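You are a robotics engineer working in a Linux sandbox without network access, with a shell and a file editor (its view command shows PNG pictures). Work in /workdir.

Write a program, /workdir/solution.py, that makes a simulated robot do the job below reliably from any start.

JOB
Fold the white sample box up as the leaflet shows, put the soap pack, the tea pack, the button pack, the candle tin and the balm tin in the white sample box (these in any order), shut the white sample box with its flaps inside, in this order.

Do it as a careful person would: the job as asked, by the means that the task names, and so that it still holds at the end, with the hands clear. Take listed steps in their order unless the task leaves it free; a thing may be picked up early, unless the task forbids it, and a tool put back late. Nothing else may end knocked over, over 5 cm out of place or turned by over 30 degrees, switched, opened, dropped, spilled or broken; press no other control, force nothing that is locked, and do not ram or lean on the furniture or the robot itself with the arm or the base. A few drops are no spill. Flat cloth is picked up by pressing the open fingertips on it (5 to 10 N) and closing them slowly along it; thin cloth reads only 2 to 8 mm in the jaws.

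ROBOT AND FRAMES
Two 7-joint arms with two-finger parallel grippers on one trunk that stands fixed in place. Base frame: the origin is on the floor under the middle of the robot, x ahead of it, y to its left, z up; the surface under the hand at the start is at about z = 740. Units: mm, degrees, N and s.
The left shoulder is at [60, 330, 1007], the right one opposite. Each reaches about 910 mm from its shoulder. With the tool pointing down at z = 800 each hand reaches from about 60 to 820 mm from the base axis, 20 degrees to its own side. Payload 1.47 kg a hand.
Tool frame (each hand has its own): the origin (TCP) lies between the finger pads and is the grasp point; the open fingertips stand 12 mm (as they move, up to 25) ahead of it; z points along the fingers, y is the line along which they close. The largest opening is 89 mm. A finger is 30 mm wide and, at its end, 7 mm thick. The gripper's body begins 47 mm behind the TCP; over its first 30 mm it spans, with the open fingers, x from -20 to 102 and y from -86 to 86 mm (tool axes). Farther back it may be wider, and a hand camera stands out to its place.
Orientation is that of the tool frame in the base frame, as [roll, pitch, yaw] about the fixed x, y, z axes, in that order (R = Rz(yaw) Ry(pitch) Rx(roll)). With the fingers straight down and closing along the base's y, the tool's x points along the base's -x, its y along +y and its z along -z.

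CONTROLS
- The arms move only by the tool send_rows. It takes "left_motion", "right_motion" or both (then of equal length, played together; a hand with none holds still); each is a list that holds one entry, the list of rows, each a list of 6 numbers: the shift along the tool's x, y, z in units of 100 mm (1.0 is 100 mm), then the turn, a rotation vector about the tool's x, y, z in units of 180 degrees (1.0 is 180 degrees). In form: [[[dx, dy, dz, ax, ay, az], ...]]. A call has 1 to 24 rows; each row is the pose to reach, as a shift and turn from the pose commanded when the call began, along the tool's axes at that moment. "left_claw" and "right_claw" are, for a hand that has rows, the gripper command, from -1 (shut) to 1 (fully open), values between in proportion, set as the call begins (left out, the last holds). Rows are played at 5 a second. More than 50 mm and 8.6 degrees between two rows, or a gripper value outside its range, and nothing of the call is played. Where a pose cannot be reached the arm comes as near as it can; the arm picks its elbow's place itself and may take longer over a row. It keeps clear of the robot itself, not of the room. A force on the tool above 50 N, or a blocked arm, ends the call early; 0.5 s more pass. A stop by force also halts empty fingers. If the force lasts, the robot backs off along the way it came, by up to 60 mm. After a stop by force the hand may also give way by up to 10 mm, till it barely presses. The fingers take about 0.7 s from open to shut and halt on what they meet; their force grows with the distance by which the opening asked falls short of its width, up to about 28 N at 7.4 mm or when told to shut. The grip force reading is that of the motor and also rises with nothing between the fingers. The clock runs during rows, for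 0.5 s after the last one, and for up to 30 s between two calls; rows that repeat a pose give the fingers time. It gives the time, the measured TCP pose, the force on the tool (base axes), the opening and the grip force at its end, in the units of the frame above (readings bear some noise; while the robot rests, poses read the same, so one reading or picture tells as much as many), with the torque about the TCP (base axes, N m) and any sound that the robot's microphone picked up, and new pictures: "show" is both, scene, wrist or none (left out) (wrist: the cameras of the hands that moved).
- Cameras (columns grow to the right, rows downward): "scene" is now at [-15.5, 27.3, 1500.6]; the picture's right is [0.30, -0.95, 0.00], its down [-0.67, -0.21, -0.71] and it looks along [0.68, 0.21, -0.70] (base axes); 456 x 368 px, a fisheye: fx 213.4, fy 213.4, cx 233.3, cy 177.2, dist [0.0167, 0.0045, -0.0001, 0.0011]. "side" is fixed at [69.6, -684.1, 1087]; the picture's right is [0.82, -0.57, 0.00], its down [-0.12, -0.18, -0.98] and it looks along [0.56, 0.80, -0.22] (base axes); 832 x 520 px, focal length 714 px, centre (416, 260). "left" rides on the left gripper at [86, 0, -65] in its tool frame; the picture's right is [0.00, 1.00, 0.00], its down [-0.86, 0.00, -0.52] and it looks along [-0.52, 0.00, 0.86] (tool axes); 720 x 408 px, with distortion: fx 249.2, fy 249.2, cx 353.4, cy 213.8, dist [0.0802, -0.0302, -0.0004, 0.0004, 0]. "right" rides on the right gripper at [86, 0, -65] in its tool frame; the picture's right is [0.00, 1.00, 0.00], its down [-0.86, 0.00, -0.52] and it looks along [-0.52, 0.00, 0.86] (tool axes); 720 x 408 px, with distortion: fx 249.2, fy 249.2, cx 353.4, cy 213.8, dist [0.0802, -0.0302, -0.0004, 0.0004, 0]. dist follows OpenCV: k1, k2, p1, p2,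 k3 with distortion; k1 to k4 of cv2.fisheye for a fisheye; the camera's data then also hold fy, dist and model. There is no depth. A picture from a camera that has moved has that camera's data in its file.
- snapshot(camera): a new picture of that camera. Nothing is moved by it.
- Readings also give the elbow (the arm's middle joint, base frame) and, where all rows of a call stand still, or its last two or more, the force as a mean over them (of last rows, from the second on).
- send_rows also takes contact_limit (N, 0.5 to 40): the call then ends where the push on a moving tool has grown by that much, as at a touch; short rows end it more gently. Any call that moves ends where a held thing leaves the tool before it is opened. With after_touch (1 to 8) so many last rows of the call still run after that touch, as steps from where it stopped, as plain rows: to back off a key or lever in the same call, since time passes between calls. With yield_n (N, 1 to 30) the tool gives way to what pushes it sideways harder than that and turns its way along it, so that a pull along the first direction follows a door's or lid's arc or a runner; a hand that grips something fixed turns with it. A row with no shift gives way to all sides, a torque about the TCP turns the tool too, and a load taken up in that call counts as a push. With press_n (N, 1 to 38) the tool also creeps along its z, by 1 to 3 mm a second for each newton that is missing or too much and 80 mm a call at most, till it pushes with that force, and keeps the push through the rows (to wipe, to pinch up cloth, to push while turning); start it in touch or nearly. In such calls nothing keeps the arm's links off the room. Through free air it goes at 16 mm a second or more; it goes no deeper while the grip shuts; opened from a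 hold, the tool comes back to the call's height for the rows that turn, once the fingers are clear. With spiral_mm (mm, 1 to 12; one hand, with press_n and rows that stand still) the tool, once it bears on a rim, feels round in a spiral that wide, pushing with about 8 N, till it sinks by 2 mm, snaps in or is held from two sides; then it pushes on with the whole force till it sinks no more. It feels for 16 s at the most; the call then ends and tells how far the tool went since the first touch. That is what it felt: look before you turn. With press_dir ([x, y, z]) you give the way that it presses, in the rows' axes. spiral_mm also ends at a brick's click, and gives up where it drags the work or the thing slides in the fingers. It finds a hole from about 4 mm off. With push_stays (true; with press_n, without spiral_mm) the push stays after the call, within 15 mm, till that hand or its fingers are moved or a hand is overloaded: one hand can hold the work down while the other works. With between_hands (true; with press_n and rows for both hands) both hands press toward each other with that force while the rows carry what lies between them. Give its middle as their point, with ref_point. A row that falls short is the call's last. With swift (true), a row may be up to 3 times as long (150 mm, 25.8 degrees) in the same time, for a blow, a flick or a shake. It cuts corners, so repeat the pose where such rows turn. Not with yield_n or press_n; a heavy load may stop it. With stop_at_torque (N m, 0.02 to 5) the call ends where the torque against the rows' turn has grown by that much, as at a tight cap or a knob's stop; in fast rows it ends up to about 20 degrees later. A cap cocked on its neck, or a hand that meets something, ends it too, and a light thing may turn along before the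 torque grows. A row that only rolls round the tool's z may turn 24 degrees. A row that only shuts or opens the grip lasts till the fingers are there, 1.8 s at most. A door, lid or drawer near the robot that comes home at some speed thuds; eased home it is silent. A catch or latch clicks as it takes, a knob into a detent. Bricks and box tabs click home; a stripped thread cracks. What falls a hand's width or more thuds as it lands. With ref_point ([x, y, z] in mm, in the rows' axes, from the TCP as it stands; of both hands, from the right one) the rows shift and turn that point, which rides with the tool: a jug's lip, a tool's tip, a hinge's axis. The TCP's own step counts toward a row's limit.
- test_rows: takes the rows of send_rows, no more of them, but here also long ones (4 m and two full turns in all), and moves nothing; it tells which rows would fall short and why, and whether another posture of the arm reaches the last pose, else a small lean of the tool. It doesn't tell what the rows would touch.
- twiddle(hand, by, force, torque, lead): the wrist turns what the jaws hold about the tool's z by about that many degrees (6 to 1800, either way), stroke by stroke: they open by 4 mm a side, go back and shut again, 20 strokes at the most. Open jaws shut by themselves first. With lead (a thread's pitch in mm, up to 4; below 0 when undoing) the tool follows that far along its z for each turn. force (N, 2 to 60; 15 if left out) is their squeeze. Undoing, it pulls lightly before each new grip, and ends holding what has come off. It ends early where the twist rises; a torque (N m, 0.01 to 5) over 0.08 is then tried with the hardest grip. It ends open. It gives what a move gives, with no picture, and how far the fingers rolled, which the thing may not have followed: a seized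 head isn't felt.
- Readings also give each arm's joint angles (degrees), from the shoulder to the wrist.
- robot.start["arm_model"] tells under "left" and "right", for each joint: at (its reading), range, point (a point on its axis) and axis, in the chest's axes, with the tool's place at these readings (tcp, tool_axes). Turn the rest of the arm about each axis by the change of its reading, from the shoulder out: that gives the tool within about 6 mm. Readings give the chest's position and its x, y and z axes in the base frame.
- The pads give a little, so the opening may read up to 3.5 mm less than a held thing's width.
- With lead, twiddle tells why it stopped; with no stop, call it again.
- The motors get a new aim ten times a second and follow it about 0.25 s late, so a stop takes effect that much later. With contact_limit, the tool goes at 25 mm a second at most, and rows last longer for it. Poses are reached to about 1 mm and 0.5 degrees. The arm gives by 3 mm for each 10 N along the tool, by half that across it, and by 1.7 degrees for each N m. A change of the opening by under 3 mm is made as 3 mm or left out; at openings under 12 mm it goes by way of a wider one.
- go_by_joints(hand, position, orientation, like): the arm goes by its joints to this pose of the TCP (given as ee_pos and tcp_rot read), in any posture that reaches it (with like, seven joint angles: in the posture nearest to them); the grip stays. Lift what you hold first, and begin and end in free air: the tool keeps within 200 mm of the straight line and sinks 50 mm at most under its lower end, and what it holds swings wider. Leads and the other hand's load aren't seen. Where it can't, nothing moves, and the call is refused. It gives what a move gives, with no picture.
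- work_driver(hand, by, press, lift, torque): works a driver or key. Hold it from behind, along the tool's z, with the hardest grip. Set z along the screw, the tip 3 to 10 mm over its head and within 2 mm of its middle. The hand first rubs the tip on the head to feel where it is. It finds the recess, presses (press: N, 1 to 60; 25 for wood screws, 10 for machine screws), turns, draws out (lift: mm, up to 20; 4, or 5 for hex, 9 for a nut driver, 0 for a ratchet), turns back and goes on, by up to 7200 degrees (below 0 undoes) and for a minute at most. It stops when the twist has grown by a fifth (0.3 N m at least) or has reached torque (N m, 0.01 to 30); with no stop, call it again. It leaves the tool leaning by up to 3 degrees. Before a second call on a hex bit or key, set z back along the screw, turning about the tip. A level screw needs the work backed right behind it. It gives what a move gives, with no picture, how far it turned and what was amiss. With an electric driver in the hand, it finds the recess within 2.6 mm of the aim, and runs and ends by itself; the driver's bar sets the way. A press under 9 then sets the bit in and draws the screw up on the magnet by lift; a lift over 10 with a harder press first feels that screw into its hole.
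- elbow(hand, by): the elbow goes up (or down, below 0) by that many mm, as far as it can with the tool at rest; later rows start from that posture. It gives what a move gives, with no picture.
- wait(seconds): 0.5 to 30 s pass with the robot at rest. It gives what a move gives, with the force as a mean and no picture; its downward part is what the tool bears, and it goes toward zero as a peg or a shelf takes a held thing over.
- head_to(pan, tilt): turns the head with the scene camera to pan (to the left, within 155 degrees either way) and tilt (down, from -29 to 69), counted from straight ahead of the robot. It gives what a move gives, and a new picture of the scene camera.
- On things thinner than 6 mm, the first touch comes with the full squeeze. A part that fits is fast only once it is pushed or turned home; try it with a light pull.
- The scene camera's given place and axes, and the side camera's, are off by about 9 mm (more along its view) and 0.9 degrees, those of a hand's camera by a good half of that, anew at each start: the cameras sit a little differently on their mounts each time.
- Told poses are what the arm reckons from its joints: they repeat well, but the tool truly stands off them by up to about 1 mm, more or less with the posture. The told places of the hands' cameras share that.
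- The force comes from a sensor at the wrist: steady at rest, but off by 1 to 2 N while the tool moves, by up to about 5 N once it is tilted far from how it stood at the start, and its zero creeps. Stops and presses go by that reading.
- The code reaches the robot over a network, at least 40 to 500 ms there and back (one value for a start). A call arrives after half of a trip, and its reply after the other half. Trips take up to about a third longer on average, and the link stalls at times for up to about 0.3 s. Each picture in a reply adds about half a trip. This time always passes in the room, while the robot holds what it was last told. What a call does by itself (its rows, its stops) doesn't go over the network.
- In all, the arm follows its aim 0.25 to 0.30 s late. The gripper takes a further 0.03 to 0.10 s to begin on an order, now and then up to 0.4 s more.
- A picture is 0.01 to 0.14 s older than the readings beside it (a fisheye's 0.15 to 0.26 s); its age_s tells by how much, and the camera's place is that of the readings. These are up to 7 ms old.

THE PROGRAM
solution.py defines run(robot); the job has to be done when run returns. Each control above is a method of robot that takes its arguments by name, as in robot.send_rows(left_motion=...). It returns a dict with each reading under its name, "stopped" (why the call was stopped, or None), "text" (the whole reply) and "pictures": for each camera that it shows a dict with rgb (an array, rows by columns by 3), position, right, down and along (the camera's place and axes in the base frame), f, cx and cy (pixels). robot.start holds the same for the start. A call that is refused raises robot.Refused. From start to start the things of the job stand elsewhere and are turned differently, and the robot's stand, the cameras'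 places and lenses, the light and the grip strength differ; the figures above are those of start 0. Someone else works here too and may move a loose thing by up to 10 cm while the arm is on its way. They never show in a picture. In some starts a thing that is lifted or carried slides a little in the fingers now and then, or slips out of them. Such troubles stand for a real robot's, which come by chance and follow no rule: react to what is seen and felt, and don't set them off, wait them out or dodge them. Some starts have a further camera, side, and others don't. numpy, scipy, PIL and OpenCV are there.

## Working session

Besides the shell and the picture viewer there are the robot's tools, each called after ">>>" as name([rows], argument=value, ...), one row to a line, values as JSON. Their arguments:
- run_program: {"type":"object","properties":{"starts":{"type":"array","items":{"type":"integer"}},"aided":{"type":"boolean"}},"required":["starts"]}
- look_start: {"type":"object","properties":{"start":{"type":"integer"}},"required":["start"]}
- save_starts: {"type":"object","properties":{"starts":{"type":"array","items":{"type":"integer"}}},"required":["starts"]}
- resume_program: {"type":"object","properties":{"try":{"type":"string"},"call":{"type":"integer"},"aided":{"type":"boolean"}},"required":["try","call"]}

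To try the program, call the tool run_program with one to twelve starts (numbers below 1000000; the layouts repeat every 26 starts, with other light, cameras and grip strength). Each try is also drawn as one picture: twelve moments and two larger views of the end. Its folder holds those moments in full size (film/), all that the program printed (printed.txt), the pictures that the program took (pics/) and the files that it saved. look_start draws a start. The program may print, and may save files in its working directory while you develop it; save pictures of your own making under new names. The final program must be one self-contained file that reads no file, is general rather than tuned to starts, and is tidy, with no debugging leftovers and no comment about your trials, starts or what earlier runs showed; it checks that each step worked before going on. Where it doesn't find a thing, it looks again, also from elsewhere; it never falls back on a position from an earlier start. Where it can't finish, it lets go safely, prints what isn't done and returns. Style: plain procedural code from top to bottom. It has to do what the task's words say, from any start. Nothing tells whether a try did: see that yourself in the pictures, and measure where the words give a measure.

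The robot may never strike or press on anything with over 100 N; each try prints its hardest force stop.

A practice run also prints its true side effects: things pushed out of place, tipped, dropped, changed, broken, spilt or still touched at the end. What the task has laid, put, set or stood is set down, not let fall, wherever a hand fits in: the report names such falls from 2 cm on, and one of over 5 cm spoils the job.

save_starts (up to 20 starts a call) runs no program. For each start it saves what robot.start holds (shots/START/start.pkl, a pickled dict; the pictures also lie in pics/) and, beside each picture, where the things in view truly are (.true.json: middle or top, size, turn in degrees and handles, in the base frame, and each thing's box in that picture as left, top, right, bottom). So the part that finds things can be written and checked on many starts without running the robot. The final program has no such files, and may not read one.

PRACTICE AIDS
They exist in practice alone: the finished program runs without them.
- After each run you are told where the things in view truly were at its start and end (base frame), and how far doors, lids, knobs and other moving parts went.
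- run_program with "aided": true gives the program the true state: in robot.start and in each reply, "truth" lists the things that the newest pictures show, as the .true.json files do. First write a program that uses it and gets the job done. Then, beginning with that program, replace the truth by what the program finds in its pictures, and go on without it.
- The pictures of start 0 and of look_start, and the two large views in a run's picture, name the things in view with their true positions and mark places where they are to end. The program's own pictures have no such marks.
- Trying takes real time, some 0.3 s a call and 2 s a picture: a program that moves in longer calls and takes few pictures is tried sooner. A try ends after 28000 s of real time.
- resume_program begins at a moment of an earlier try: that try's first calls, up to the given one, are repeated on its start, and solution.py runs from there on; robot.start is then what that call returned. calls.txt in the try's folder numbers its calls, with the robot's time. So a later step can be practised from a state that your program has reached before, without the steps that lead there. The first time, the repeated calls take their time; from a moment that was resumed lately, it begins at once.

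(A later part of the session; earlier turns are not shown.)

```bash
cd /workdir; cat src/f_pack.py src/z_dev.py src/build.py
```

```text
# ---------------------------------------------------------------- packing and shutting

def lies_in_box(name):
    """Look into the tray, from another side too if need be. Tells whether the thing lies there."""
    for x in (0, 80, -80):
        move(R, tool((x, -20, 150), -90), jaws=0)
        where, share = fit_thing(look(R)[0], name, placed([*THINGS[name]['place'], 0], S['box']))
        trace_thing(name, where, share)  #T
        if share > 0.25 and in_tray(where):
            S['things'][name] = where
            return True
    return False


def clear_of_walls(name):
    """Whether a thing in the tray leaves room for the lid's wings and flap."""
    x, y, _ = in_box_frame(placed(thing_corners(name), S['things'][name])).T
    return np.abs(x).max() < 81 and y.min() > -64


def spot_before_wall(name):
    """A spot on the table before the front wall, clear of the other things and in line with the thing's place."""
    xs = THINGS[name]['place'][0] + np.arange(-140, 181, 10)
    xs = xs[(-105 < xs) & (xs < 165)]
    spots = placed([(x, -135, 0) for x in xs], S['box'])[:, :2]
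    room = np.minimum(clearance(spots, neighbours(name)), 48)
    return spots[np.argmax(10 * room - np.abs(xs - THINGS[name]['place'][0]))]


def lift_in(name, wanted):
    """Carry a thing up to the front wall and over it, and set it down in the tray. Tells whether that went well.

    Before the wall it is touched down once: if it has slid in the fingers, it is left there to be taken anew.
    """
    grasp = pick_up(name, wanted)
    if not grasp:
        return False
    _, heading, _, width, high = grasp
    lay, spot, place = S['things'][name], spot_before_wall(name), placed((*THINGS[name]['place'], 0), S['box'])
    square = S['box'][2] + wanted

    def held(where, lift):
        return grasp_pose(where, square, 0, width, high + lift)

    if in_tray(lay):
        arrived = not move(R, grasp_pose(lay, heading, 0, width, high + 30), held(place, 30), step=20)
    else:
        arrived = (carry(name, grasp, spot, square) and lower(R) < high + 8.5
                   and not move(R, held(spot, 69), held(place, 69), held(place, 30), step=30) and opening(R) > 12)
    set_down(R)
    rise(R, 75, step=20)
    look_into_box()
    if arrived and lies_in_box(name) and clear_of_walls(name):
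        return True
    locate(name)
    return False


def put_in(name):
    """Put a thing in its place in the tray. One that has fallen in and cannot be taken again is left as it lies."""
    wanted = -THINGS[name]['lies']
    for attempt in range(10):
        if attempt > 4 and in_tray(S['things'][name]) and is_flat(name, look_down(name, S['things'][name])):
            return
        if choose_grasp(name, wanted)[0] < 0 and attempt % 2 == 0:
            set_aside(name)
        elif lift_in(name, wanted):
            return
    raise Trouble(f'the {name} could not be put in')


def part_packs():
    """Open the fingers between the first two packs, to make room for the third."""
    move(R, tool((-1, -23, 90), -90), tool((-1, -23, 28), -90), jaws=0)
    if not move(R, tool((-1, -23, 14.5), -90), contact_limit=3):
        for width in (18, 30, 41, 52):
            move(R, *[tool((-1, -23, 14.5), -90, tip=open_tip(width))] * 2, jaws=width)
        set_jaws(R, 35)
    rise(R, 90)


def pack():
    """Put the five things in, and at the end look at each once more."""
    look_into_box()
    for name in THINGS:
        if not in_tray(S['things'][name]):
            if name == 'button pack':
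                part_packs()
            put_in(name)
    for name in THINGS:
        if not lies_in_box(name):
            locate(name)
            if not in_tray(S['things'][name]):
                put_in(name)
                look_into_box()


def on_lid(angle, radius=75, lean=0):
    """The pose in which the left fingertips' edge bears on the lid, bent over by angle from the upright back wall."""
    turn, shift = panel_frames({'back': 90, 'lid': angle})['lid']
    return tool(turn @ (0, PANELS['lid'][1][1] + radius, 0) + shift, 90, lean, TOE)


def tucking(angle, radius):
    """The pose in which the right fingertips' edge holds the flap bent in under the lid, which stands at angle."""
    turn, shift = panel_frames({'back': 90, 'lid': angle, 'flap': 107})['flap']
    return tool(turn @ (0, PANELS['flap'][1][1] + radius, 0) + shift, -90, 18, TOE)


def shut():
    """Push the lid over with the left hand; the right one steadies the tray, and then tucks the flap in."""
    def in_front(y, height):
        return tool((0, y, height), -90, 18, TOE)

    move(R, in_front(-66, 100), in_front(-66, 68), jaws=0)
    move(R, in_front(-66, 50), contact_limit=2)
    pin(R, 8)
    move(L, tool((0, 320, 130), 90, 20, TOE), on_panel('back', 195, 25, 35), jaws=0)
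    push_back_wall(np.linspace(30, 95, 9))
    move(L, on_lid(15, 115, 25), step=10)
    if move(L, on_lid(30, 100, 15), on_lid(42, 85, 8), on_lid(52), step=8, contact_limit=10):
        raise Trouble('a wing of the lid does not go in')
    trace_hands('lid 52', L, R, snap=L)  #T
    move(R, in_front(-75, 72), in_front(-100, 84), step=10)
    move(L, on_lid(58), on_lid(65), step=5)
    trace_hands('lid 65', L, R, snap=L)  #T
    move(R, tucking(65, 31), step=6)
    trace_hands('pushed', L, R, snap=L)  #T
    if move_hands({L: [on_lid(70), on_lid(75)], R: [tucking(70, 28), tucking(75, 21)]}, step=4, contact_limit=8):
        raise Trouble("the lid's flap does not go in")
    trace_hands('lid 75', L, R, snap=L)  #T
    move(R, in_front(-90, 78), in_front(-160, 110), step=15)
    S['folds'].update({'back': 90, 'lid': 90, 'flap': 88})
    for seconds in (20, 30):
        move(L, on_lid(77), on_lid(84), on_lid(92), step=5)
        trace_hands('down', L, snap=L)  #T
        pressing = act('wait', seconds=seconds)['left_force'][2]
        rise(L, 150, step=15)
        act('wait', seconds=10)
        angle = seen_fold(look(L, R), 'lid', [90, 82, 70, 55, 40])
        if angle == 90 and pressing < 20:
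            stand_by(L)
            stand_by(R)
            trace_box(S['box'], len(look(L, R)))  #T
            return
        if angle < 80:
            S['folds'].update({'back': 70, 'lid': 50})
            break
    raise Trouble('the lid would not stay shut')


# ---------------------------------------------------------------- the job

def look_round():
    """Find the table, the blank and the five things."""
    first = look(L, R)
    stand_by(L)
    stand_by(R)
    feel_table()
    pics = look(L, R)
    for place in search_box(pics + look('scene'), {}, range(-180, 180, 4)):
        S['box'] = place
        if fit_mounts(first + pics):
            break
    else:
        measure_box(L, R)
    pics += look('scene')
    survey_table(pics)
    S['work'] = max(470, S['near'] + 170)
    survey_things(pics)
    trace('table', S['table'], S['near'], S['right'])  #T


def tray_to_the_right():
    """Slide the tray to the right, so that both hands reach its lid."""
    shift_tray((S['work'], -125, 0))


def let_go():
    """Set down what a hand still holds, open the jaws and lift both hands clear."""
    for hand in (R, L):
        S['aim'].pop(hand, None)
        try:
            if opening(hand) > 25 and S['last'][hand + '_finger_force'] > 8:
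                move(hand, shifted(aim(hand), -UP * fingertip(hand)[2]), contact_limit=3)
            set_jaws(hand, opening(hand) + 12)
            rise(hand, 260, step=20)
        except (Trouble, S['robot'].Refused):
            pass


def start_afresh():
    """Bring both arms back to an easy posture, and see where the box is now."""
    stand_by(R)
    stand_by(L)
    if S['things']:
        measure_box(L, R)


STEPS = [(look_round, 'finding the box and the five things'),
         (clear_the_ground, 'making room for folding'),
         (bring_blank, 'laying the blank within reach'),
         (calibrate, 'measuring the blank'),
         (fold_sides, 'folding the sides up'),
         (fold_ears, 'folding the ears in'),
         (square_sides, 'squaring the sides'),
         (fold_front, 'rolling the front wall over the ears'),
         (tray_to_the_right, 'making room for the lid'),
         (fold_lid_flaps, "folding the lid's wings and flap"),
         (raise_back, 'raising the back wall'),
         (pack, 'packing the five things'),
         (shut, 'shutting the box')]


def run(robot):
    """Do the steps in their order. Each checks its own work, and is tried three times at most."""
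    S.update(robot=robot, last=robot.start, table=740.0, box=np.zeros(3), folds={}, firm=[], things={}, aim={},
             clicks=0, mount={camera: np.zeros(6) for camera in (L, R, 'scene')}, room=np.full((150, 250), 99.0))
    for number, (step, _) in dev_steps(enumerate(STEPS)):
        dev_stage(step)  #T
        for attempt in range(3):
            try:
                if attempt:
                    start_afresh()
                step()
                break
            except (Trouble, robot.Refused) as trouble:
                print('Trouble:', trouble)
                let_go()
        else:
            print('Not done:', ', '.join(words for _, words in STEPS[number:]))
            return
    dev_stage(None)  #T
    print('The box is folded, packed and shut.')

import pickle, base64, time
np.set_printoptions(precision=1, suppress=True, linewidth=200)
import builtins
def print(*a):
    with open('log.txt', 'a') as f: builtins.print(*a, file=f)
    if str(a[0]).startswith(('Trouble', 'Not done', 'The box', 'STOP', 'refused')): builtins.print(*a, '@%d' % CALLS[0])
PRE = 'white sample box'
SHORT = {'left side':'LS','right side':'RS','left front ear':'LF','right front ear':'RF','left back ear':'LB','right back ear':'RB','front wall':'FW','wall top':'WT','inner wall':'IW','back wall':'BW','lid':'LID','left lid wing':'LW','right lid wing':'RW','lid flap':'FL'}
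TRUTH = {}; SHOWN = {}; CALLS = [0]
def truth_of(r):
    t = r.get('truth') or []
    if isinstance(t, dict): t = t.get('things', [])
    return {x['name']: x for x in t}
class Counted:
    def __init__(self, robot): self.r = robot; self.start = robot.start; self.Refused = robot.Refused
    def __getattr__(self, name):
        def f(**kw):
            r = getattr(self.r, name)(**kw); CALLS[0] += 1
            if name == 'snapshot': TRUTH.update(truth_of(r))
            for l in r.get('text', '').split('\n'):
                if l.startswith('heard'): print('  >>', l, '@%d' % CALLS[0])
            return r
        return f
def angles():
    out = []
    for k, v in SHORT.items():
        if PRE+' '+k in TRUTH:
            a = TRUTH[PRE+' '+k]['now']
            if abs(a-SHOWN.get(v, 0)) > 1.2: out.append('%s=%.0f' % (v, a)); SHOWN[v] = a
    return ' '.join(out)
def fine(*keys):
    return ' '.join('%s=%.0f' % (v, TRUTH[PRE+' '+k]['now']) for k, v in SHORT.items() if v in keys and PRE+' '+k in TRUTH)
FINE = True
def trace(*a): print(*[round(float(x), 2) if isinstance(x, (float, np.floating)) else x for x in a])
def trace_stop(why):
    if 'as was asked' not in why: print('STOP @%d' % CALLS[0], why[:110])
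def trace_miss(hand, length, angle, options):
    if 'press_n' not in options and (length > 4 or angle > 3 or 'out of reach' in S['last']['text']):
        print('miss @%d' % CALLS[0], hand, round(length, 1), round(angle, 1), np.array(S['last'][hand+'_joint angles']).round(), [l[:160] for l in S['last']['text'].split('\n') if 'out of reach' in l])
def trace_gap(rows):
    n = len(next(iter(rows.values()))); best = 1e9
    for i in range(n):
        P = [rows[h][i] if h in rows else reading(h) for h in (L, R)]
        A, B = ([p - t[:, 2]*d for d in (60, 120, 180, 240)] for p, t in P)
        best = min(best, min(np.linalg.norm(a-b) for a in A for b in B))
    if best < 125: print('gap %.0f @%d' % (best, CALLS[0]+1))
def trace_box(where, share):
    b = TRUTH.get(PRE)
    print('box', where, '%.2f' % share, '' if not b else 'err %s' % (np.r_[where[:2]-b['centre'][:2], wrapped(where[2]-b['yaw'])]), angles(), '@%d' % CALLS[0])
def trace_thing(name, where, share, *more):
    t = TRUTH.get(name)
    print(name[:6], where, '%.2f' % share, '' if not t or where is None else 'err %s' % np.r_[where[:2]-t['centre'][:2], wrapped(where[2]-t['yaw'], 180)*('pack' in name)], *[round(m) if not isinstance(m, str) else m for m in more], '@%d' % CALLS[0])
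def trace_hands(label, *hands, snap=None):
    if snap and AIDED[0]: S['robot'].snapshot(camera=snap)
    print(' ', label, ' '.join('%s %s F%s' % (h[0], fingertip(h), force(h).round()) for h in hands), angles() if snap else '')
AIDED = [False]
def dev_steps(steps):
    AIDED[0] = 'truth' in S['robot'].start
    S['robot'] = Counted(S['robot'])
    steps = list(steps); names = [s[1][0].__name__ for s in steps]
    if RESUME:
        state = pickle.loads(base64.b64decode(RESUME)); CALLS[0] = state.pop('calls')
        if 'arm_model' not in S['robot'].start: S['robot'].start = dict(S['robot'].start, arm_model=state['arm_model'])
        i = names.index(state.pop('stage')); S.update(state)
    else: i = 0
    return steps[i:names.index(UNTIL)+1 if UNTIL else None]
def dev_stage(step):
    name = step.__name__ if step else 'end'
    print('==', name, '@%d' % CALLS[0], 't=%.0f' % S['last']['time_s'], 'cpu %.0f' % time.process_time())
    state = {k: v for k, v in S.items() if k not in ('robot', 'last')}
    state.update(stage=name, calls=CALLS[0], arm_model=S['robot'].start['arm_model'])
    pickle.dump(state, open('stage_%s.pkl' % name, 'wb'))
"""build.py [final | resume=RUN:stage] [until=stage]"""
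import sys, base64, pickle, glob, re
args = dict(a.split('=') if '=' in a else (a, 1) for a in sys.argv[1:])
src = ''.join(open('/workdir/src/'+f).read() for f in ('a_head.py', 'b_see.py', 'c_move.py', 'd_things.py', 'e_fold.py', 'f_pack.py'))
if 'final' in args:
    src = ''.join(l for l in src.splitlines(True) if not l.rstrip().endswith('#T')).replace('dev_steps(enumerate(STEPS))', 'enumerate(STEPS)')
else:
    blob = None
    if 'resume' in args:
        run, stage = args['resume'].split(':')
        path = glob.glob('/workdir/runs/%s/**/stage_%s.pkl' % (run, stage), recursive=True)[0]
        st = pickle.load(open(path, 'rb')); st['stage'] = args.get('at', st['stage']); blob = base64.b64encode(pickle.dumps(st)).decode()
        print('try', path.split('/')[3], 'call', st['calls'])
    src += open('/workdir/src/z_dev.py').read() + 'RESUME = %r\nUNTIL = %r\n' % (blob, args.get('until'))
    if 'extra' in args: src += open('/workdir/dev/'+args['extra']).read()
compile(src, 'solution.py', 'exec')
open('/workdir/solution.py', 'w').write(src)
```

```bash
cd /workdir; cat src/a_head.py src/c_move.py
```

```text
"""Fold the sample box, pack the five things into it and shut it.

The things are set aside, and the blank is slid and turned to where both hands reach it. One hand then pins
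the card while the other folds a panel, far enough past its final angle for it to stay as it springs back.
The hands' cameras measure the box anew after each fold. STEPS, at the end, lists the steps in their order.

Units are mm, degrees and N. The box frame has its origin on the table under the middle of the box's
floor, +y toward the lid and +z up. A place is (x, y, yaw) on the table, a pose is (position, rotation).
The tray is the box once its front wall is locked.
"""
import cv2
import numpy as np
from scipy.optimize import least_squares
from scipy.spatial.transform import Rotation

L, R = 'left', 'right'
UP = np.array([0.0, 0.0, 1.0])
CARD = 2.6  # thickness
BASE = (0, 0, 0)  # the place of the base frame

# Points of the shut fingertips in the tool frame: the middle, the edge away from the camera, the edge under it.
TIP, TOE, HEEL = (0, 0, 24.6), (-15, 0, 24.6), (15, 0, 24.6)

# The things, in the order of packing: length, width, height; colour as log(red/green), log(blue/green) less
# the table's; place in the box and the way that the thing's length lies there.
THINGS = {
    'candle tin': dict(size=(45, 45, 18), tint=(0.45, -0.80), place=(-33, 38), lies=90),
    'balm tin': dict(size=(45, 45, 18), tint=(1.10, 0.05), place=(33, 38), lies=90),
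    'soap pack': dict(size=(62, 40, 18), tint=(0.58, 0.19), place=(-37, -23), lies=90),
    'tea pack': dict(size=(56, 44, 18), tint=(-0.27, -0.24), place=(35, -23), lies=90),
    'button pack': dict(size=(50, 36, 17), tint=(-0.20, 0.56), place=(-1, -22), lies=0),
}
CARD_TINT = (0.24, 0.10)


def both_sides(points):
    """An outline that is its own mirror image, from its right half."""
    return points + [(-x, y) for x, y in reversed(points)]


# The panels as they lie flat: parent, a point of the hinge, the way the panel leads from it, outline.
PANELS = {
    'floor': (None, (0, 0), 0, both_sides([(86.5, -76.5), (86.5, 76.5)])),
    'front': ('floor', (0, -76.5), -90, both_sides([(87, -129.7), (87, -76.5)])),
    'rim': ('front', (0, -129.7), -90, both_sides([(84, -136.4), (84, -129.7)])),
    'inner': ('rim', (0, -136.4), -90, both_sides([(81, -186), (84, -136.4)])),
    'back': ('floor', (0, 76.5), 90, both_sides([(87, 76.5), (87, 129.6)])),
    'lid': ('back', (0, 129.6), 90, both_sides([(83, 129.6), (83, 272.7)])),
    'flap': ('lid', (0, 272.7), 90, both_sides([(78, 272.7), (66, 319)])),
}
for sx in (-1, 1):
    PANELS['side', sx] = ('floor', (86.5 * sx, 0), 90 - 90 * sx,
                          [(x * sx, y) for x, y in ((86.5, -73.2), (139.8, -73.2), (139.8, 73.2), (86.5, 73.2))])
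    PANELS['wing', sx] = ('lid', (82 * sx, 215), 90 - 90 * sx,
                          [(x * sx, y) for x, y in ((82, 134.5), (100, 143.5), (114, 160), (127.8, 186),
                                                    (127.8, 249.5), (82, 267.5))])
    for sy in (-1, 1):
        PANELS['ear', sx, sy] = (('side', sx), (113 * sx, 73.2 * sy), 90 * sy,
                                 [(x * sx, y * sy + 0.5) for x, y in ((89, 73.2), (138, 73.2), (138, 113),
                                                                      (128, 133), (89, 133))])
    PANELS['tab', sx] = ('inner', (0, -186), -90,
                         [(x * sx, y) for x, y in ((30, -186), (66, -186), (64, -189), (32, -189))])

# The flat blank's corners, and the middle of its weight.
FLAT = np.array([(x, y, 0) for panel in PANELS.values() for x, y in panel[3]])
BALANCE = np.array([0.0, 60.0, 0.0])

# What is known so far; run() sets it up.
#   robot, last   the robot and its latest reply         aim     each hand's commanded pose
#   table         the table's height                     mount   each camera's true shift and turn
#   near, right   the table's edges                      room    a map of the room at the table's back
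#   work          how far ahead the box is folded        things  each thing's place
#   box, folds    the box's place, its panels' angles    firm    the walls that are locked upright
#   clicks        how many clicks have been heard
S = {}


class Trouble(Exception):
    """A step could not be done."""


class OutOfReach(Trouble):
    """An arm could not follow its path."""


# ---------------------------------------------------------------- geometry

def about(axis, degrees):
    """The matrix of a turn about an axis."""
    axis = np.array(axis, float)
    return Rotation.from_rotvec(axis / np.linalg.norm(axis) * np.radians(degrees)).as_matrix()


def toward(heading):
    """The level unit vector of a heading."""
    return np.array([np.cos(np.radians(heading)), np.sin(np.radians(heading)), 0.0])


def wrapped(degrees, period=360):
    return (degrees + period / 2) % period - period / 2


def placed(points, where):
    """Points given in the frame of a thing that stands at where = (x, y, yaw), in the base frame."""
    return np.asarray(points, float) @ about(UP, where[2]).T + [where[0], where[1], S['table']]


def in_box_frame(points):
    return (np.asarray(points, float) - placed([0, 0, 0], S['box'])) @ about(UP, S['box'][2])


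def in_tray(points):
    """Whether base-frame points lie within the walls of the tray."""
    return np.all(np.abs(in_box_frame(points)[..., :2]) < [86, 76], axis=-1) & bool(S['firm'])


def panel_frames(folds):
    """For each panel the turn and shift that take it from lying flat to its place in the box frame."""
    frames = {}
    for name, (parent, hinge, out, _) in PANELS.items():
        turn, shift = frames.get(parent, (np.eye(3), np.zeros(3)))
        fold = about(np.cross(toward(out), UP), folds.get(name, 0))
        hinge = np.array([*hinge, CARD / 2])
        frames[name] = turn @ fold, shift + turn @ (hinge - fold @ hinge)
    return frames


def panel_corners(name, frames, height=CARD / 2):
    """A panel's corners in the box frame, at a height within the card."""
    turn, shift = frames[name]
    return np.array([(x, y, height) for x, y in PANELS[name][3]]) @ turn.T + shift


# ---------------------------------------------------------------- the arms

def act(control, **arguments):
    """Call a control of the robot, keep its reply and count the clicks heard."""
    S['last'] = getattr(S['robot'], control)(**arguments)
    S['clicks'] += sum(line.count('click') for line in S['last']['text'].splitlines() if line.startswith('heard'))
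    return S['last']


def look(*cameras):
    return [sorted_colours(S['robot'].snapshot(camera=camera)['pictures'][camera], camera) for camera in cameras]


def tool(point, heading, lean=0, tip=TIP, lean_to=None, frame=None):
    """The pose that puts a point of the fingertips on a point of the box frame (or another frame).

    The hand's camera stands toward heading, and the hand leans that way, or toward lean_to.
    """
    frame = S['box'] if frame is None else frame
    tilt = about(toward(90 + (heading if lean_to is None else lean_to)), lean)
    turn = about(UP, frame[2]) @ tilt @ about(UP, heading) @ np.diag([1.0, -1.0, -1.0])
    return placed(point, frame) - turn @ tip, turn


def open_tip(opening):
    """The point between the fingertips, which draw back as the jaws open."""
    return 0, 0, np.interp(opening, [0, 21.6, 44.8, 67, 88.8], [24.6, 25.3, 23.7, 19.5, 12.6])


def shifted(pose, shift):
    """A pose shifted along the axes of the box frame."""
    return pose[0] + about(UP, S['box'][2]) @ np.array(shift, float), pose[1]


def reading(hand):
    """The hand's measured pose."""
    last = S['last']
    return np.array(last[hand + '_ee_pos']), Rotation.from_euler('xyz', last[hand + '_tcp_rot'], True).as_matrix()


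def fingertip(hand, tip=TIP):
    """Where a point of the fingertips is, in the box frame."""
    position, turn = reading(hand)
    return in_box_frame(position + turn @ tip)


def force(hand):
    """The force on the hand, in the axes of the box frame."""
    return about(UP, -S['box'][2]) @ np.array(S['last'][hand + '_force'])


def opening(hand):
    return S['last'][hand + '_gripper_width']


def arm_chain(hand, joints):
    """The tool's pose, and the joints' points and axes, at these joint angles."""
    model = S['robot'].start['arm_model'][hand]
    turn, shift = np.array(S['last']['chest axes'], float).T, np.array(S['last']['chest position'], float)
    points, axes = [], []
    for point, axis, change in zip(np.array(model['point']), model['axis'], np.subtract(joints, model['at'])):
        points.append(turn @ point + shift)
        axes.append(turn @ axis)
        joint = about(axis, change)
        turn, shift = turn @ joint, shift + turn @ (point - joint @ point)
    return (turn @ model['tcp'] + shift, turn @ np.transpose(model['tool_axes'])), np.array(points), np.array(axes)


def shoulder(hand):
    return arm_chain(hand, S['last'][hand + '_joint angles'])[1][0]


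def bearing(hand, point):
    """The direction from the hand's shoulder to a point."""
    away = point[:2] - shoulder(hand)[:2]
    return np.degrees(np.arctan2(away[1], away[0]))


def apart(a, b):
    """The distance and the angle between two poses."""
    return np.linalg.norm(a[0] - b[0]), np.degrees(Rotation.from_matrix(a[1].T @ b[1]).magnitude())


def posture(hand, pose):
    """Joint angles for a pose, with the elbow high and the joints off their limits; None if out of reach."""
    low, high = np.array(S['robot'].start['arm_model'][hand]['range']).T
    middle, half = (low + high) / 2, (high - low) / 2
    best = (-np.inf, None)
    for roll in (-120, 0, 120):
        joints = np.array([20 if hand == L else -20, 10, 0, 90, 0, 75, roll], float)
        for step in range(60):
            now, points, axes = arm_chain(hand, joints)
            miss = np.r_[(pose[0] - now[0]) / 300, Rotation.from_matrix(pose[1] @ now[1].T).as_rotvec()]
            jacobian = np.vstack([np.cross(axes, now[0] - points).T / 300, axes.T])
            inverse = jacobian.T @ np.linalg.inv(jacobian @ jacobian.T + 1e-4 * np.eye(6))
            wish = -3 * ((joints - middle) / half) ** 7
            wish[:3] += np.cross(axes[:3], points[3] - points[:3])[:, 2] / 300
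            change = inverse @ miss + (np.eye(7) - inverse @ jacobian) @ wish * (0.15 if step < 50 else 0)
            change *= min(1, 0.35 / (np.abs(change).max() + 1e-9))
            joints = np.clip(joints + np.degrees(change), low + 1, high - 1)
        score = min(np.min(half - np.abs(joints - middle)), 35) + points[3, 2] / 20
        if max(apart(now, pose)) < 1 and score > best[0]:
            best = (score, joints)
    return best[1]


def give(hand):
    """How far the tool yields, in mm for each newton on it: mostly at the shoulder, elbow and wrist."""
    pose, points, axes = arm_chain(hand, S['last'][hand + '_joint angles'])
    jacobian = np.cross(axes, pose[0] - points).T
    return jacobian @ np.diag([1.7, 1.03, 0, 1.08, 0.27, 1.28, 0]) @ jacobian.T * 1e-6 + np.eye(3) / 4


def unloaded(hand):
    """Where the hand would stand without the force on it."""
    position, turn = reading(hand)
    load = np.array(S['last'][hand + '_force'])
    return (position - give(hand) @ load if np.linalg.norm(load) > 1.5 else position), turn


def aim(hand):
    """The pose that the hand is commanded to."""
    if hand in S['aim'] and np.linalg.norm(force(hand)) > 1.5:
        return S['aim'][hand]
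    return unloaded(hand)


def between(a, b, share):
    turn = Rotation.from_matrix(a[1].T @ b[1]).as_rotvec()
    return a[0] + (b[0] - a[0]) * share, a[1] @ Rotation.from_rotvec(turn * share).as_matrix()


def as_row(start, pose):
    shift, turn = start[1].T @ (pose[0] - start[0]), Rotation.from_matrix(start[1].T @ pose[1]).as_rotvec()
    return np.r_[shift / 100, turn / np.pi].tolist()


def move_hands(paths, step=40, jaws=None, **options):
    """Take the hands through their lists of poses together. Gives why they were stopped, or None."""
    rows = {hand: [aim(hand)] for hand in paths}
    for poses in zip(*paths.values()):
        gaps = [apart(rows[hand][-1], pose) for hand, pose in zip(paths, poses)]
        count = max(1, *(int(np.ceil(max(length / step, angle / 7.5))) for length, angle in gaps))
        for hand, pose in zip(paths, poses):
            rows[hand] += [between(rows[hand][-1], pose, (i + 1) / count) for i in range(count)]
    if 'press_n' not in options and 'contact_limit' not in options:
        rows = {hand: poses + poses[-1:] for hand, poses in rows.items()}
    trace_gap(rows)  #T
    total = len(next(iter(rows.values()))) - 1
    chunk = int(np.ceil(total / np.ceil(total / 22)))
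    for first in range(0, total, chunk):
        for hand in paths:
            options[hand + '_motion'] = [[as_row(rows[hand][first], pose) for pose in rows[hand][first + 1:][:chunk]]]
            S['aim'].pop(hand, None)
            if jaws is not None:
                options[hand + '_claw'] = float(np.clip(jaws / 44.4 - 1, -1, 1))
        stopped = act('send_rows', **options)['stopped']
        if stopped:
            trace_stop(stopped)  #T
            if 'passed its limit' in stopped or 'blocked' in stopped:
                raise Trouble('a hand ran into something')
            return stopped
    for hand in paths:
        goal = rows[hand][-1]
        S['aim'][hand] = (unloaded(hand)[0], goal[1]) if 'press_n' in options else goal
        length, angle = apart(unloaded(hand), S['aim'][hand])
        trace_miss(hand, length, angle, options)  #T
        if 'out of reach' in S['last']['text'] and (length > 12 or angle > 6):
            raise OutOfReach(f'the {hand} hand cannot get where it has to')
    return None


def move(hand, *poses, **options):
    return move_hands({hand: poses}, **options)


def make_good(hand, pose):
    """Make up for what the arm has yielded on its way to a pose. Tells whether it got there."""
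    for _ in range(2):
        position, turn = aim(hand)
        move(hand, (position + np.clip(pose[0] - reading(hand)[0], -10, 10), turn), step=4)
        trace('  good', apart(reading(hand), pose)[0])  #T
        if apart(reading(hand), pose)[0] < 3:
            return True
    return False


def set_jaws(hand, width):
    for _ in range(2):
        if not move(hand, *[aim(hand)] * 2, jaws=width):
            return


def rise(hand, height, **options):
    """Lift the fingertips straight up to a height over the table, unless they are higher."""
    move(hand, shifted(aim(hand), UP * max(0, height - fingertip(hand)[2])), **options)


def travel(hand, pose):
    """Go through free air to a pose, and take a good posture on the way."""
    joints = posture(hand, pose)
    if joints is None:
        raise Trouble(f'the {hand} hand cannot reach that far')
    rise(hand, 140)
    angles = Rotation.from_matrix(pose[1]).as_euler('xyz', degrees=True)
    try:
        act('go_by_joints', hand=hand, position=pose[0].tolist(), orientation=angles.tolist(), like=joints.tolist())
        S['aim'][hand] = pose
    except S['robot'].Refused:
        print('refused', hand)  #T
        move(hand, pose)


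def hover(hand, pose):
    """Go to a pose in free air: straight where the wrist has room to turn, else by the joints."""
    now = reading(hand)
    rolls = [wrapped(np.degrees(np.arctan2(turn[1, 0], turn[0, 0])) - bearing(hand, position))
             for position, turn in (now, pose)]
    if max(np.abs(rolls)) < 140 and abs(rolls[1] - rolls[0]) < 120:
        try:
            move(hand, pose)
            return
        except OutOfReach:
            S['aim'].pop(hand)
    travel(hand, pose)


def press(hand, poses, newtons, direction, **options):
    """Go through poses while pressing along a direction of the box frame."""
    along = aim(hand)[1].T @ about(UP, S['box'][2]) @ np.array(direction, float)
    return move(hand, *poses, press_n=float(newtons), press_dir=along.tolist(), **options)


def lean_on(hand, newtons, direction, rows=5, **options):
    """Press along a direction of the box frame, for the time of so many rows."""
    press(hand, [aim(hand)] * rows, newtons, direction, **options)


def touch_down(hand, depth):
    """Lower the fingertips slowly, by depth at most, till they bear lightly on something. Tells whether they do."""
    if not move(hand, shifted(aim(hand), -UP * depth), step=1.5, contact_limit=2):
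        return False
    lean_on(hand, 3, -UP, 3)
    return True


def pin(hand, newtons):
    """Press straight down on what lies just under the fingertips, and keep pressing."""
    lean_on(hand, 3, -UP, 4, push_stays=True)
    straight = about(UP, -S['box'][2]) @ give(hand) @ -UP
    straight /= np.linalg.norm(straight)
    lean_on(hand, newtons * -straight[2], straight, 6, push_stays=True)
```

View /workdir/runs/090_start98/film.png

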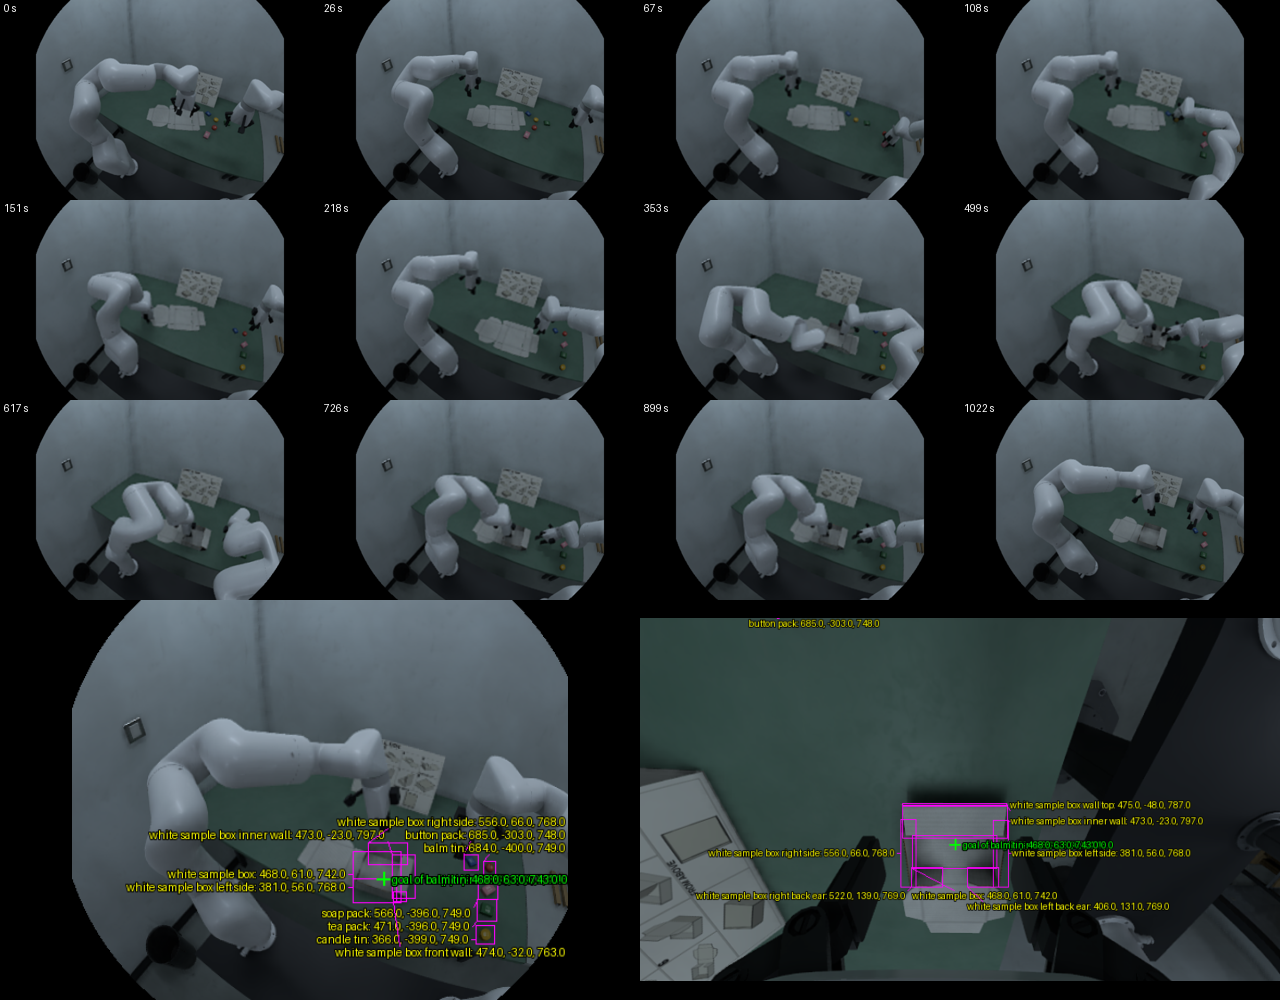

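View /workdir/runs/090_start99/film.png

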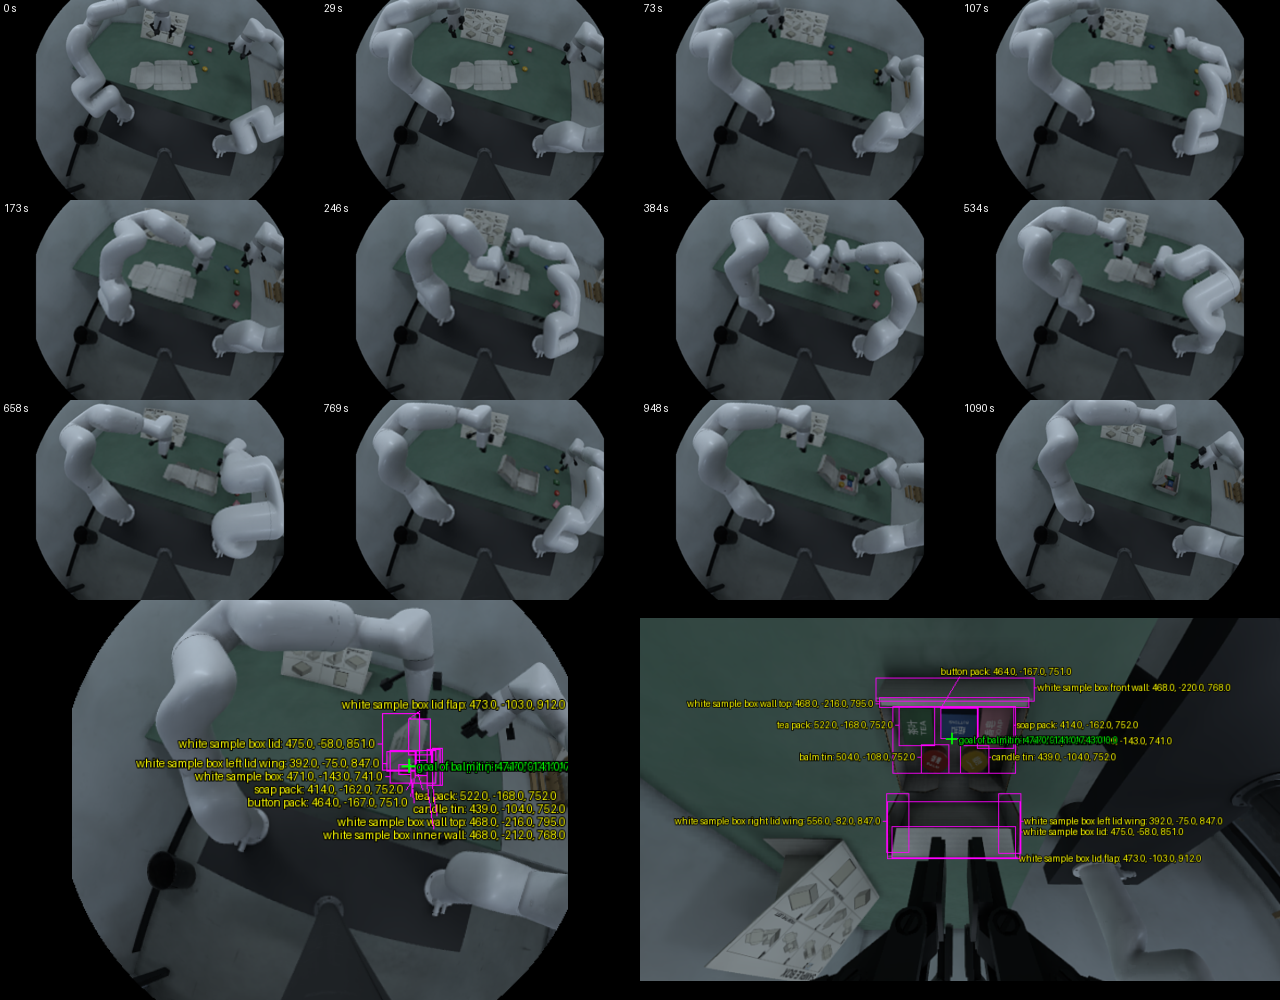

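```bash
cd /workdir/runs; cat 090_start98/printed.txt; wc -l 090_start98/calls.txt; sed -n 215,300p 090_start98/calls.txt | cut -c1-220
```

```text
Trouble: the front wall would not roll over and lock
Trouble: the front wall would not roll over and lock
Trouble: the front wall would not roll over and lock
Not done: rolling the front wall over the ears, making room for the lid, folding the lid's wings and flap, raising the back wall, packing the five things, shutting the box
552 090_start98/calls.txt
215 443.1 s snapshot
216 445.6 s send_rows
217 449.4 s send_rows
218 451.1 s send_rows
219 452.9 s send_rows
220 453.1 s snapshot
221 453.3 s snapshot
222 455.9 s send_rows
223 457.3 s send_rows
224 459.2 s send_rows
225 460.4 s send_rows
226 461.7 s send_rows
227 462.7 s send_rows
228 464.3 s send_rows
229 465.6 s send_rows
230 467.7 s send_rows
231 471.5 s send_rows
232 474.4 s send_rows
233 478.1 s send_rows
234 481.6 s send_rows
235 488.2 s wait
236 491.0 s send_rows
237 494.5 s send_rows
238 498.5 s send_rows
239 500.0 s send_rows
240 501.5 s send_rows
241 502.8 s send_rows
242 504.0 s send_rows
243 505.2 s send_rows
244 506.3 s send_rows
245 509.3 s send_rows
246 510.4 s send_rows
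247 511.6 s send_rows
248 513.2 s send_rows
249 516.0 s send_rows
250 517.1 s send_rows
251 518.5 s send_rows
252 519.8 s send_rows
253 520.8 s send_rows
254 522.2 s send_rows
255 523.9 s send_rows
256 525.1 s send_rows
257 528.5 s send_rows
258 528.9 s snapshot
259 529.0 s snapshot
260 531.9 s send_rows
261 533.3 s send_rows
262 535.1 s send_rows
263 538.6 s send_rows
264 542.9 s send_rows
265 544.1 s send_rows
266 545.5 s send_rows
267 546.8 s send_rows
268 548.0 s send_rows
269 549.3 s send_rows
270 550.4 s send_rows
271 553.4 s send_rows
272 554.5 s send_rows
273 555.7 s send_rows
274 557.4 s send_rows
275 558.4 s send_rows
276 559.9 s send_rows
277 561.1 s send_rows
278 562.7 s send_rows
279 564.0 s send_rows
280 565.7 s send_rows
281 567.0 s send_rows
282 570.3 s send_rows
283 570.4 s snapshot
284 570.6 s snapshot
285 573.5 s send_rows
286 574.9 s send_rows
287 576.7 s send_rows
288 580.2 s send_rows
289 584.4 s send_rows
290 585.7 s send_rows
291 587.2 s send_rows
292 588.9 s send_rows
293 591.0 s send_rows
294 592.2 s send_rows
295 593.3 s send_rows
296 596.3 s send_rows
297 598.1 s send_rows
298 599.2 s send_rows
299 601.1 s send_rows
300 602.2 s send_rows
```

```bash
cd /workdir/runs; cat 090_start99/printed.txt; wc -l 090_start99/calls.txt; tail -90 090_start99/calls.txt | cut -c1-220; ls 090_start99/pics | grep png | tail -30
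```

```text
Trouble: the lid would not stay shut
Trouble: a wing of the lid does not go in
Trouble: a wing of the lid does not go in
Not done: shutting the box
509 090_start99/calls.txt
420 900.2 s send_rows
421 902.2 s send_rows
422 906.2 s go_by_joints
423 907.6 s send_rows
424 907.9 s snapshot
425 909.3 s send_rows
426 913.1 s send_rows
427 914.9 s send_rows
428 917.7 s send_rows
429 919.2 s send_rows
430 922.0 s send_rows
431 924.3 s send_rows
432 925.9 s send_rows
433 927.7 s send_rows
434 931.1 s send_rows
435 932.9 s send_rows
436 933.2 s snapshot
437 934.6 s send_rows
438 935.0 s snapshot
439 936.4 s send_rows
440 936.7 s snapshot
441 938.1 s send_rows
442 938.4 s snapshot
443 939.8 s send_rows
444 940.1 s snapshot
445 942.0 s send_rows
446 942.2 s snapshot
447 944.1 s send_rows
448 944.3 s snapshot
449 945.8 s send_rows
450 946.0 s snapshot
451 948.1 s send_rows
452 949.6 s send_rows
453 951.2 s send_rows
454 953.3 s send_rows
455 955.5 s send_rows
456 960.1 s send_rows
457 961.5 s send_rows
458 965.1 s send_rows
459 967.3 s send_rows
460 969.1 s send_rows
461 971.5 s send_rows
462 973.3 s send_rows
463 975.9 s send_rows
464 978.1 s send_rows
465 998.9 s wait
466 1001.3 s send_rows
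467 1012.1 s wait
468 1012.4 s snapshot
469 1012.8 s snapshot
470 1014.6 s send_rows
471 1017.2 s send_rows
472 1018.8 s send_rows
473 1021.0 s send_rows
474 1022.4 s send_rows
475 1023.8 s go_by_joints
476 1025.1 s send_rows
477 1027.3 s go_by_joints
478 1027.6 s snapshot
479 1028.0 s snapshot
480 1030.5 s send_rows
481 1032.1 s send_rows
482 1033.7 s send_rows
483 1035.7 s send_rows
484 1038.7 s send_rows
485 1043.3 s send_rows
486 1044.7 s send_rows
487 1046.4 s send_rows
488 1048.0 s send_rows
489 1051.2 s send_rows
490 1052.8 s send_rows
491 1055.0 s send_rows
492 1056.3 s send_rows
493 1057.7 s go_by_joints
494 1059.0 s send_rows
495 1061.6 s go_by_joints
496 1061.9 s snapshot
497 1062.3 s snapshot
498 1064.8 s send_rows
499 1066.4 s send_rows
500 1068.0 s send_rows
501 1070.0 s send_rows
502 1073.8 s send_rows
503 1078.5 s send_rows
504 1080.0 s send_rows
505 1081.8 s send_rows
506 1083.4 s send_rows
507 1086.6 s send_rows
508 1088.2 s send_rows
509 1090.4 s send_rows
378_right.png
388_right.png
391_right.png
396_right.png
408_right.png
410_right.png
414_right.png
427_right.png
429_right.png
433_right.png
446_right.png
448_right.png
452_right.png
464_right.png
466_right.png
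479_right.png
491_right.png
493_right.png
495_right.png
497_right.png
499_right.png
501_right.png
503_right.png
505_right.png
525_left.png
526_right.png
535_left.png
536_right.png
554_left.png
555_right.png
```

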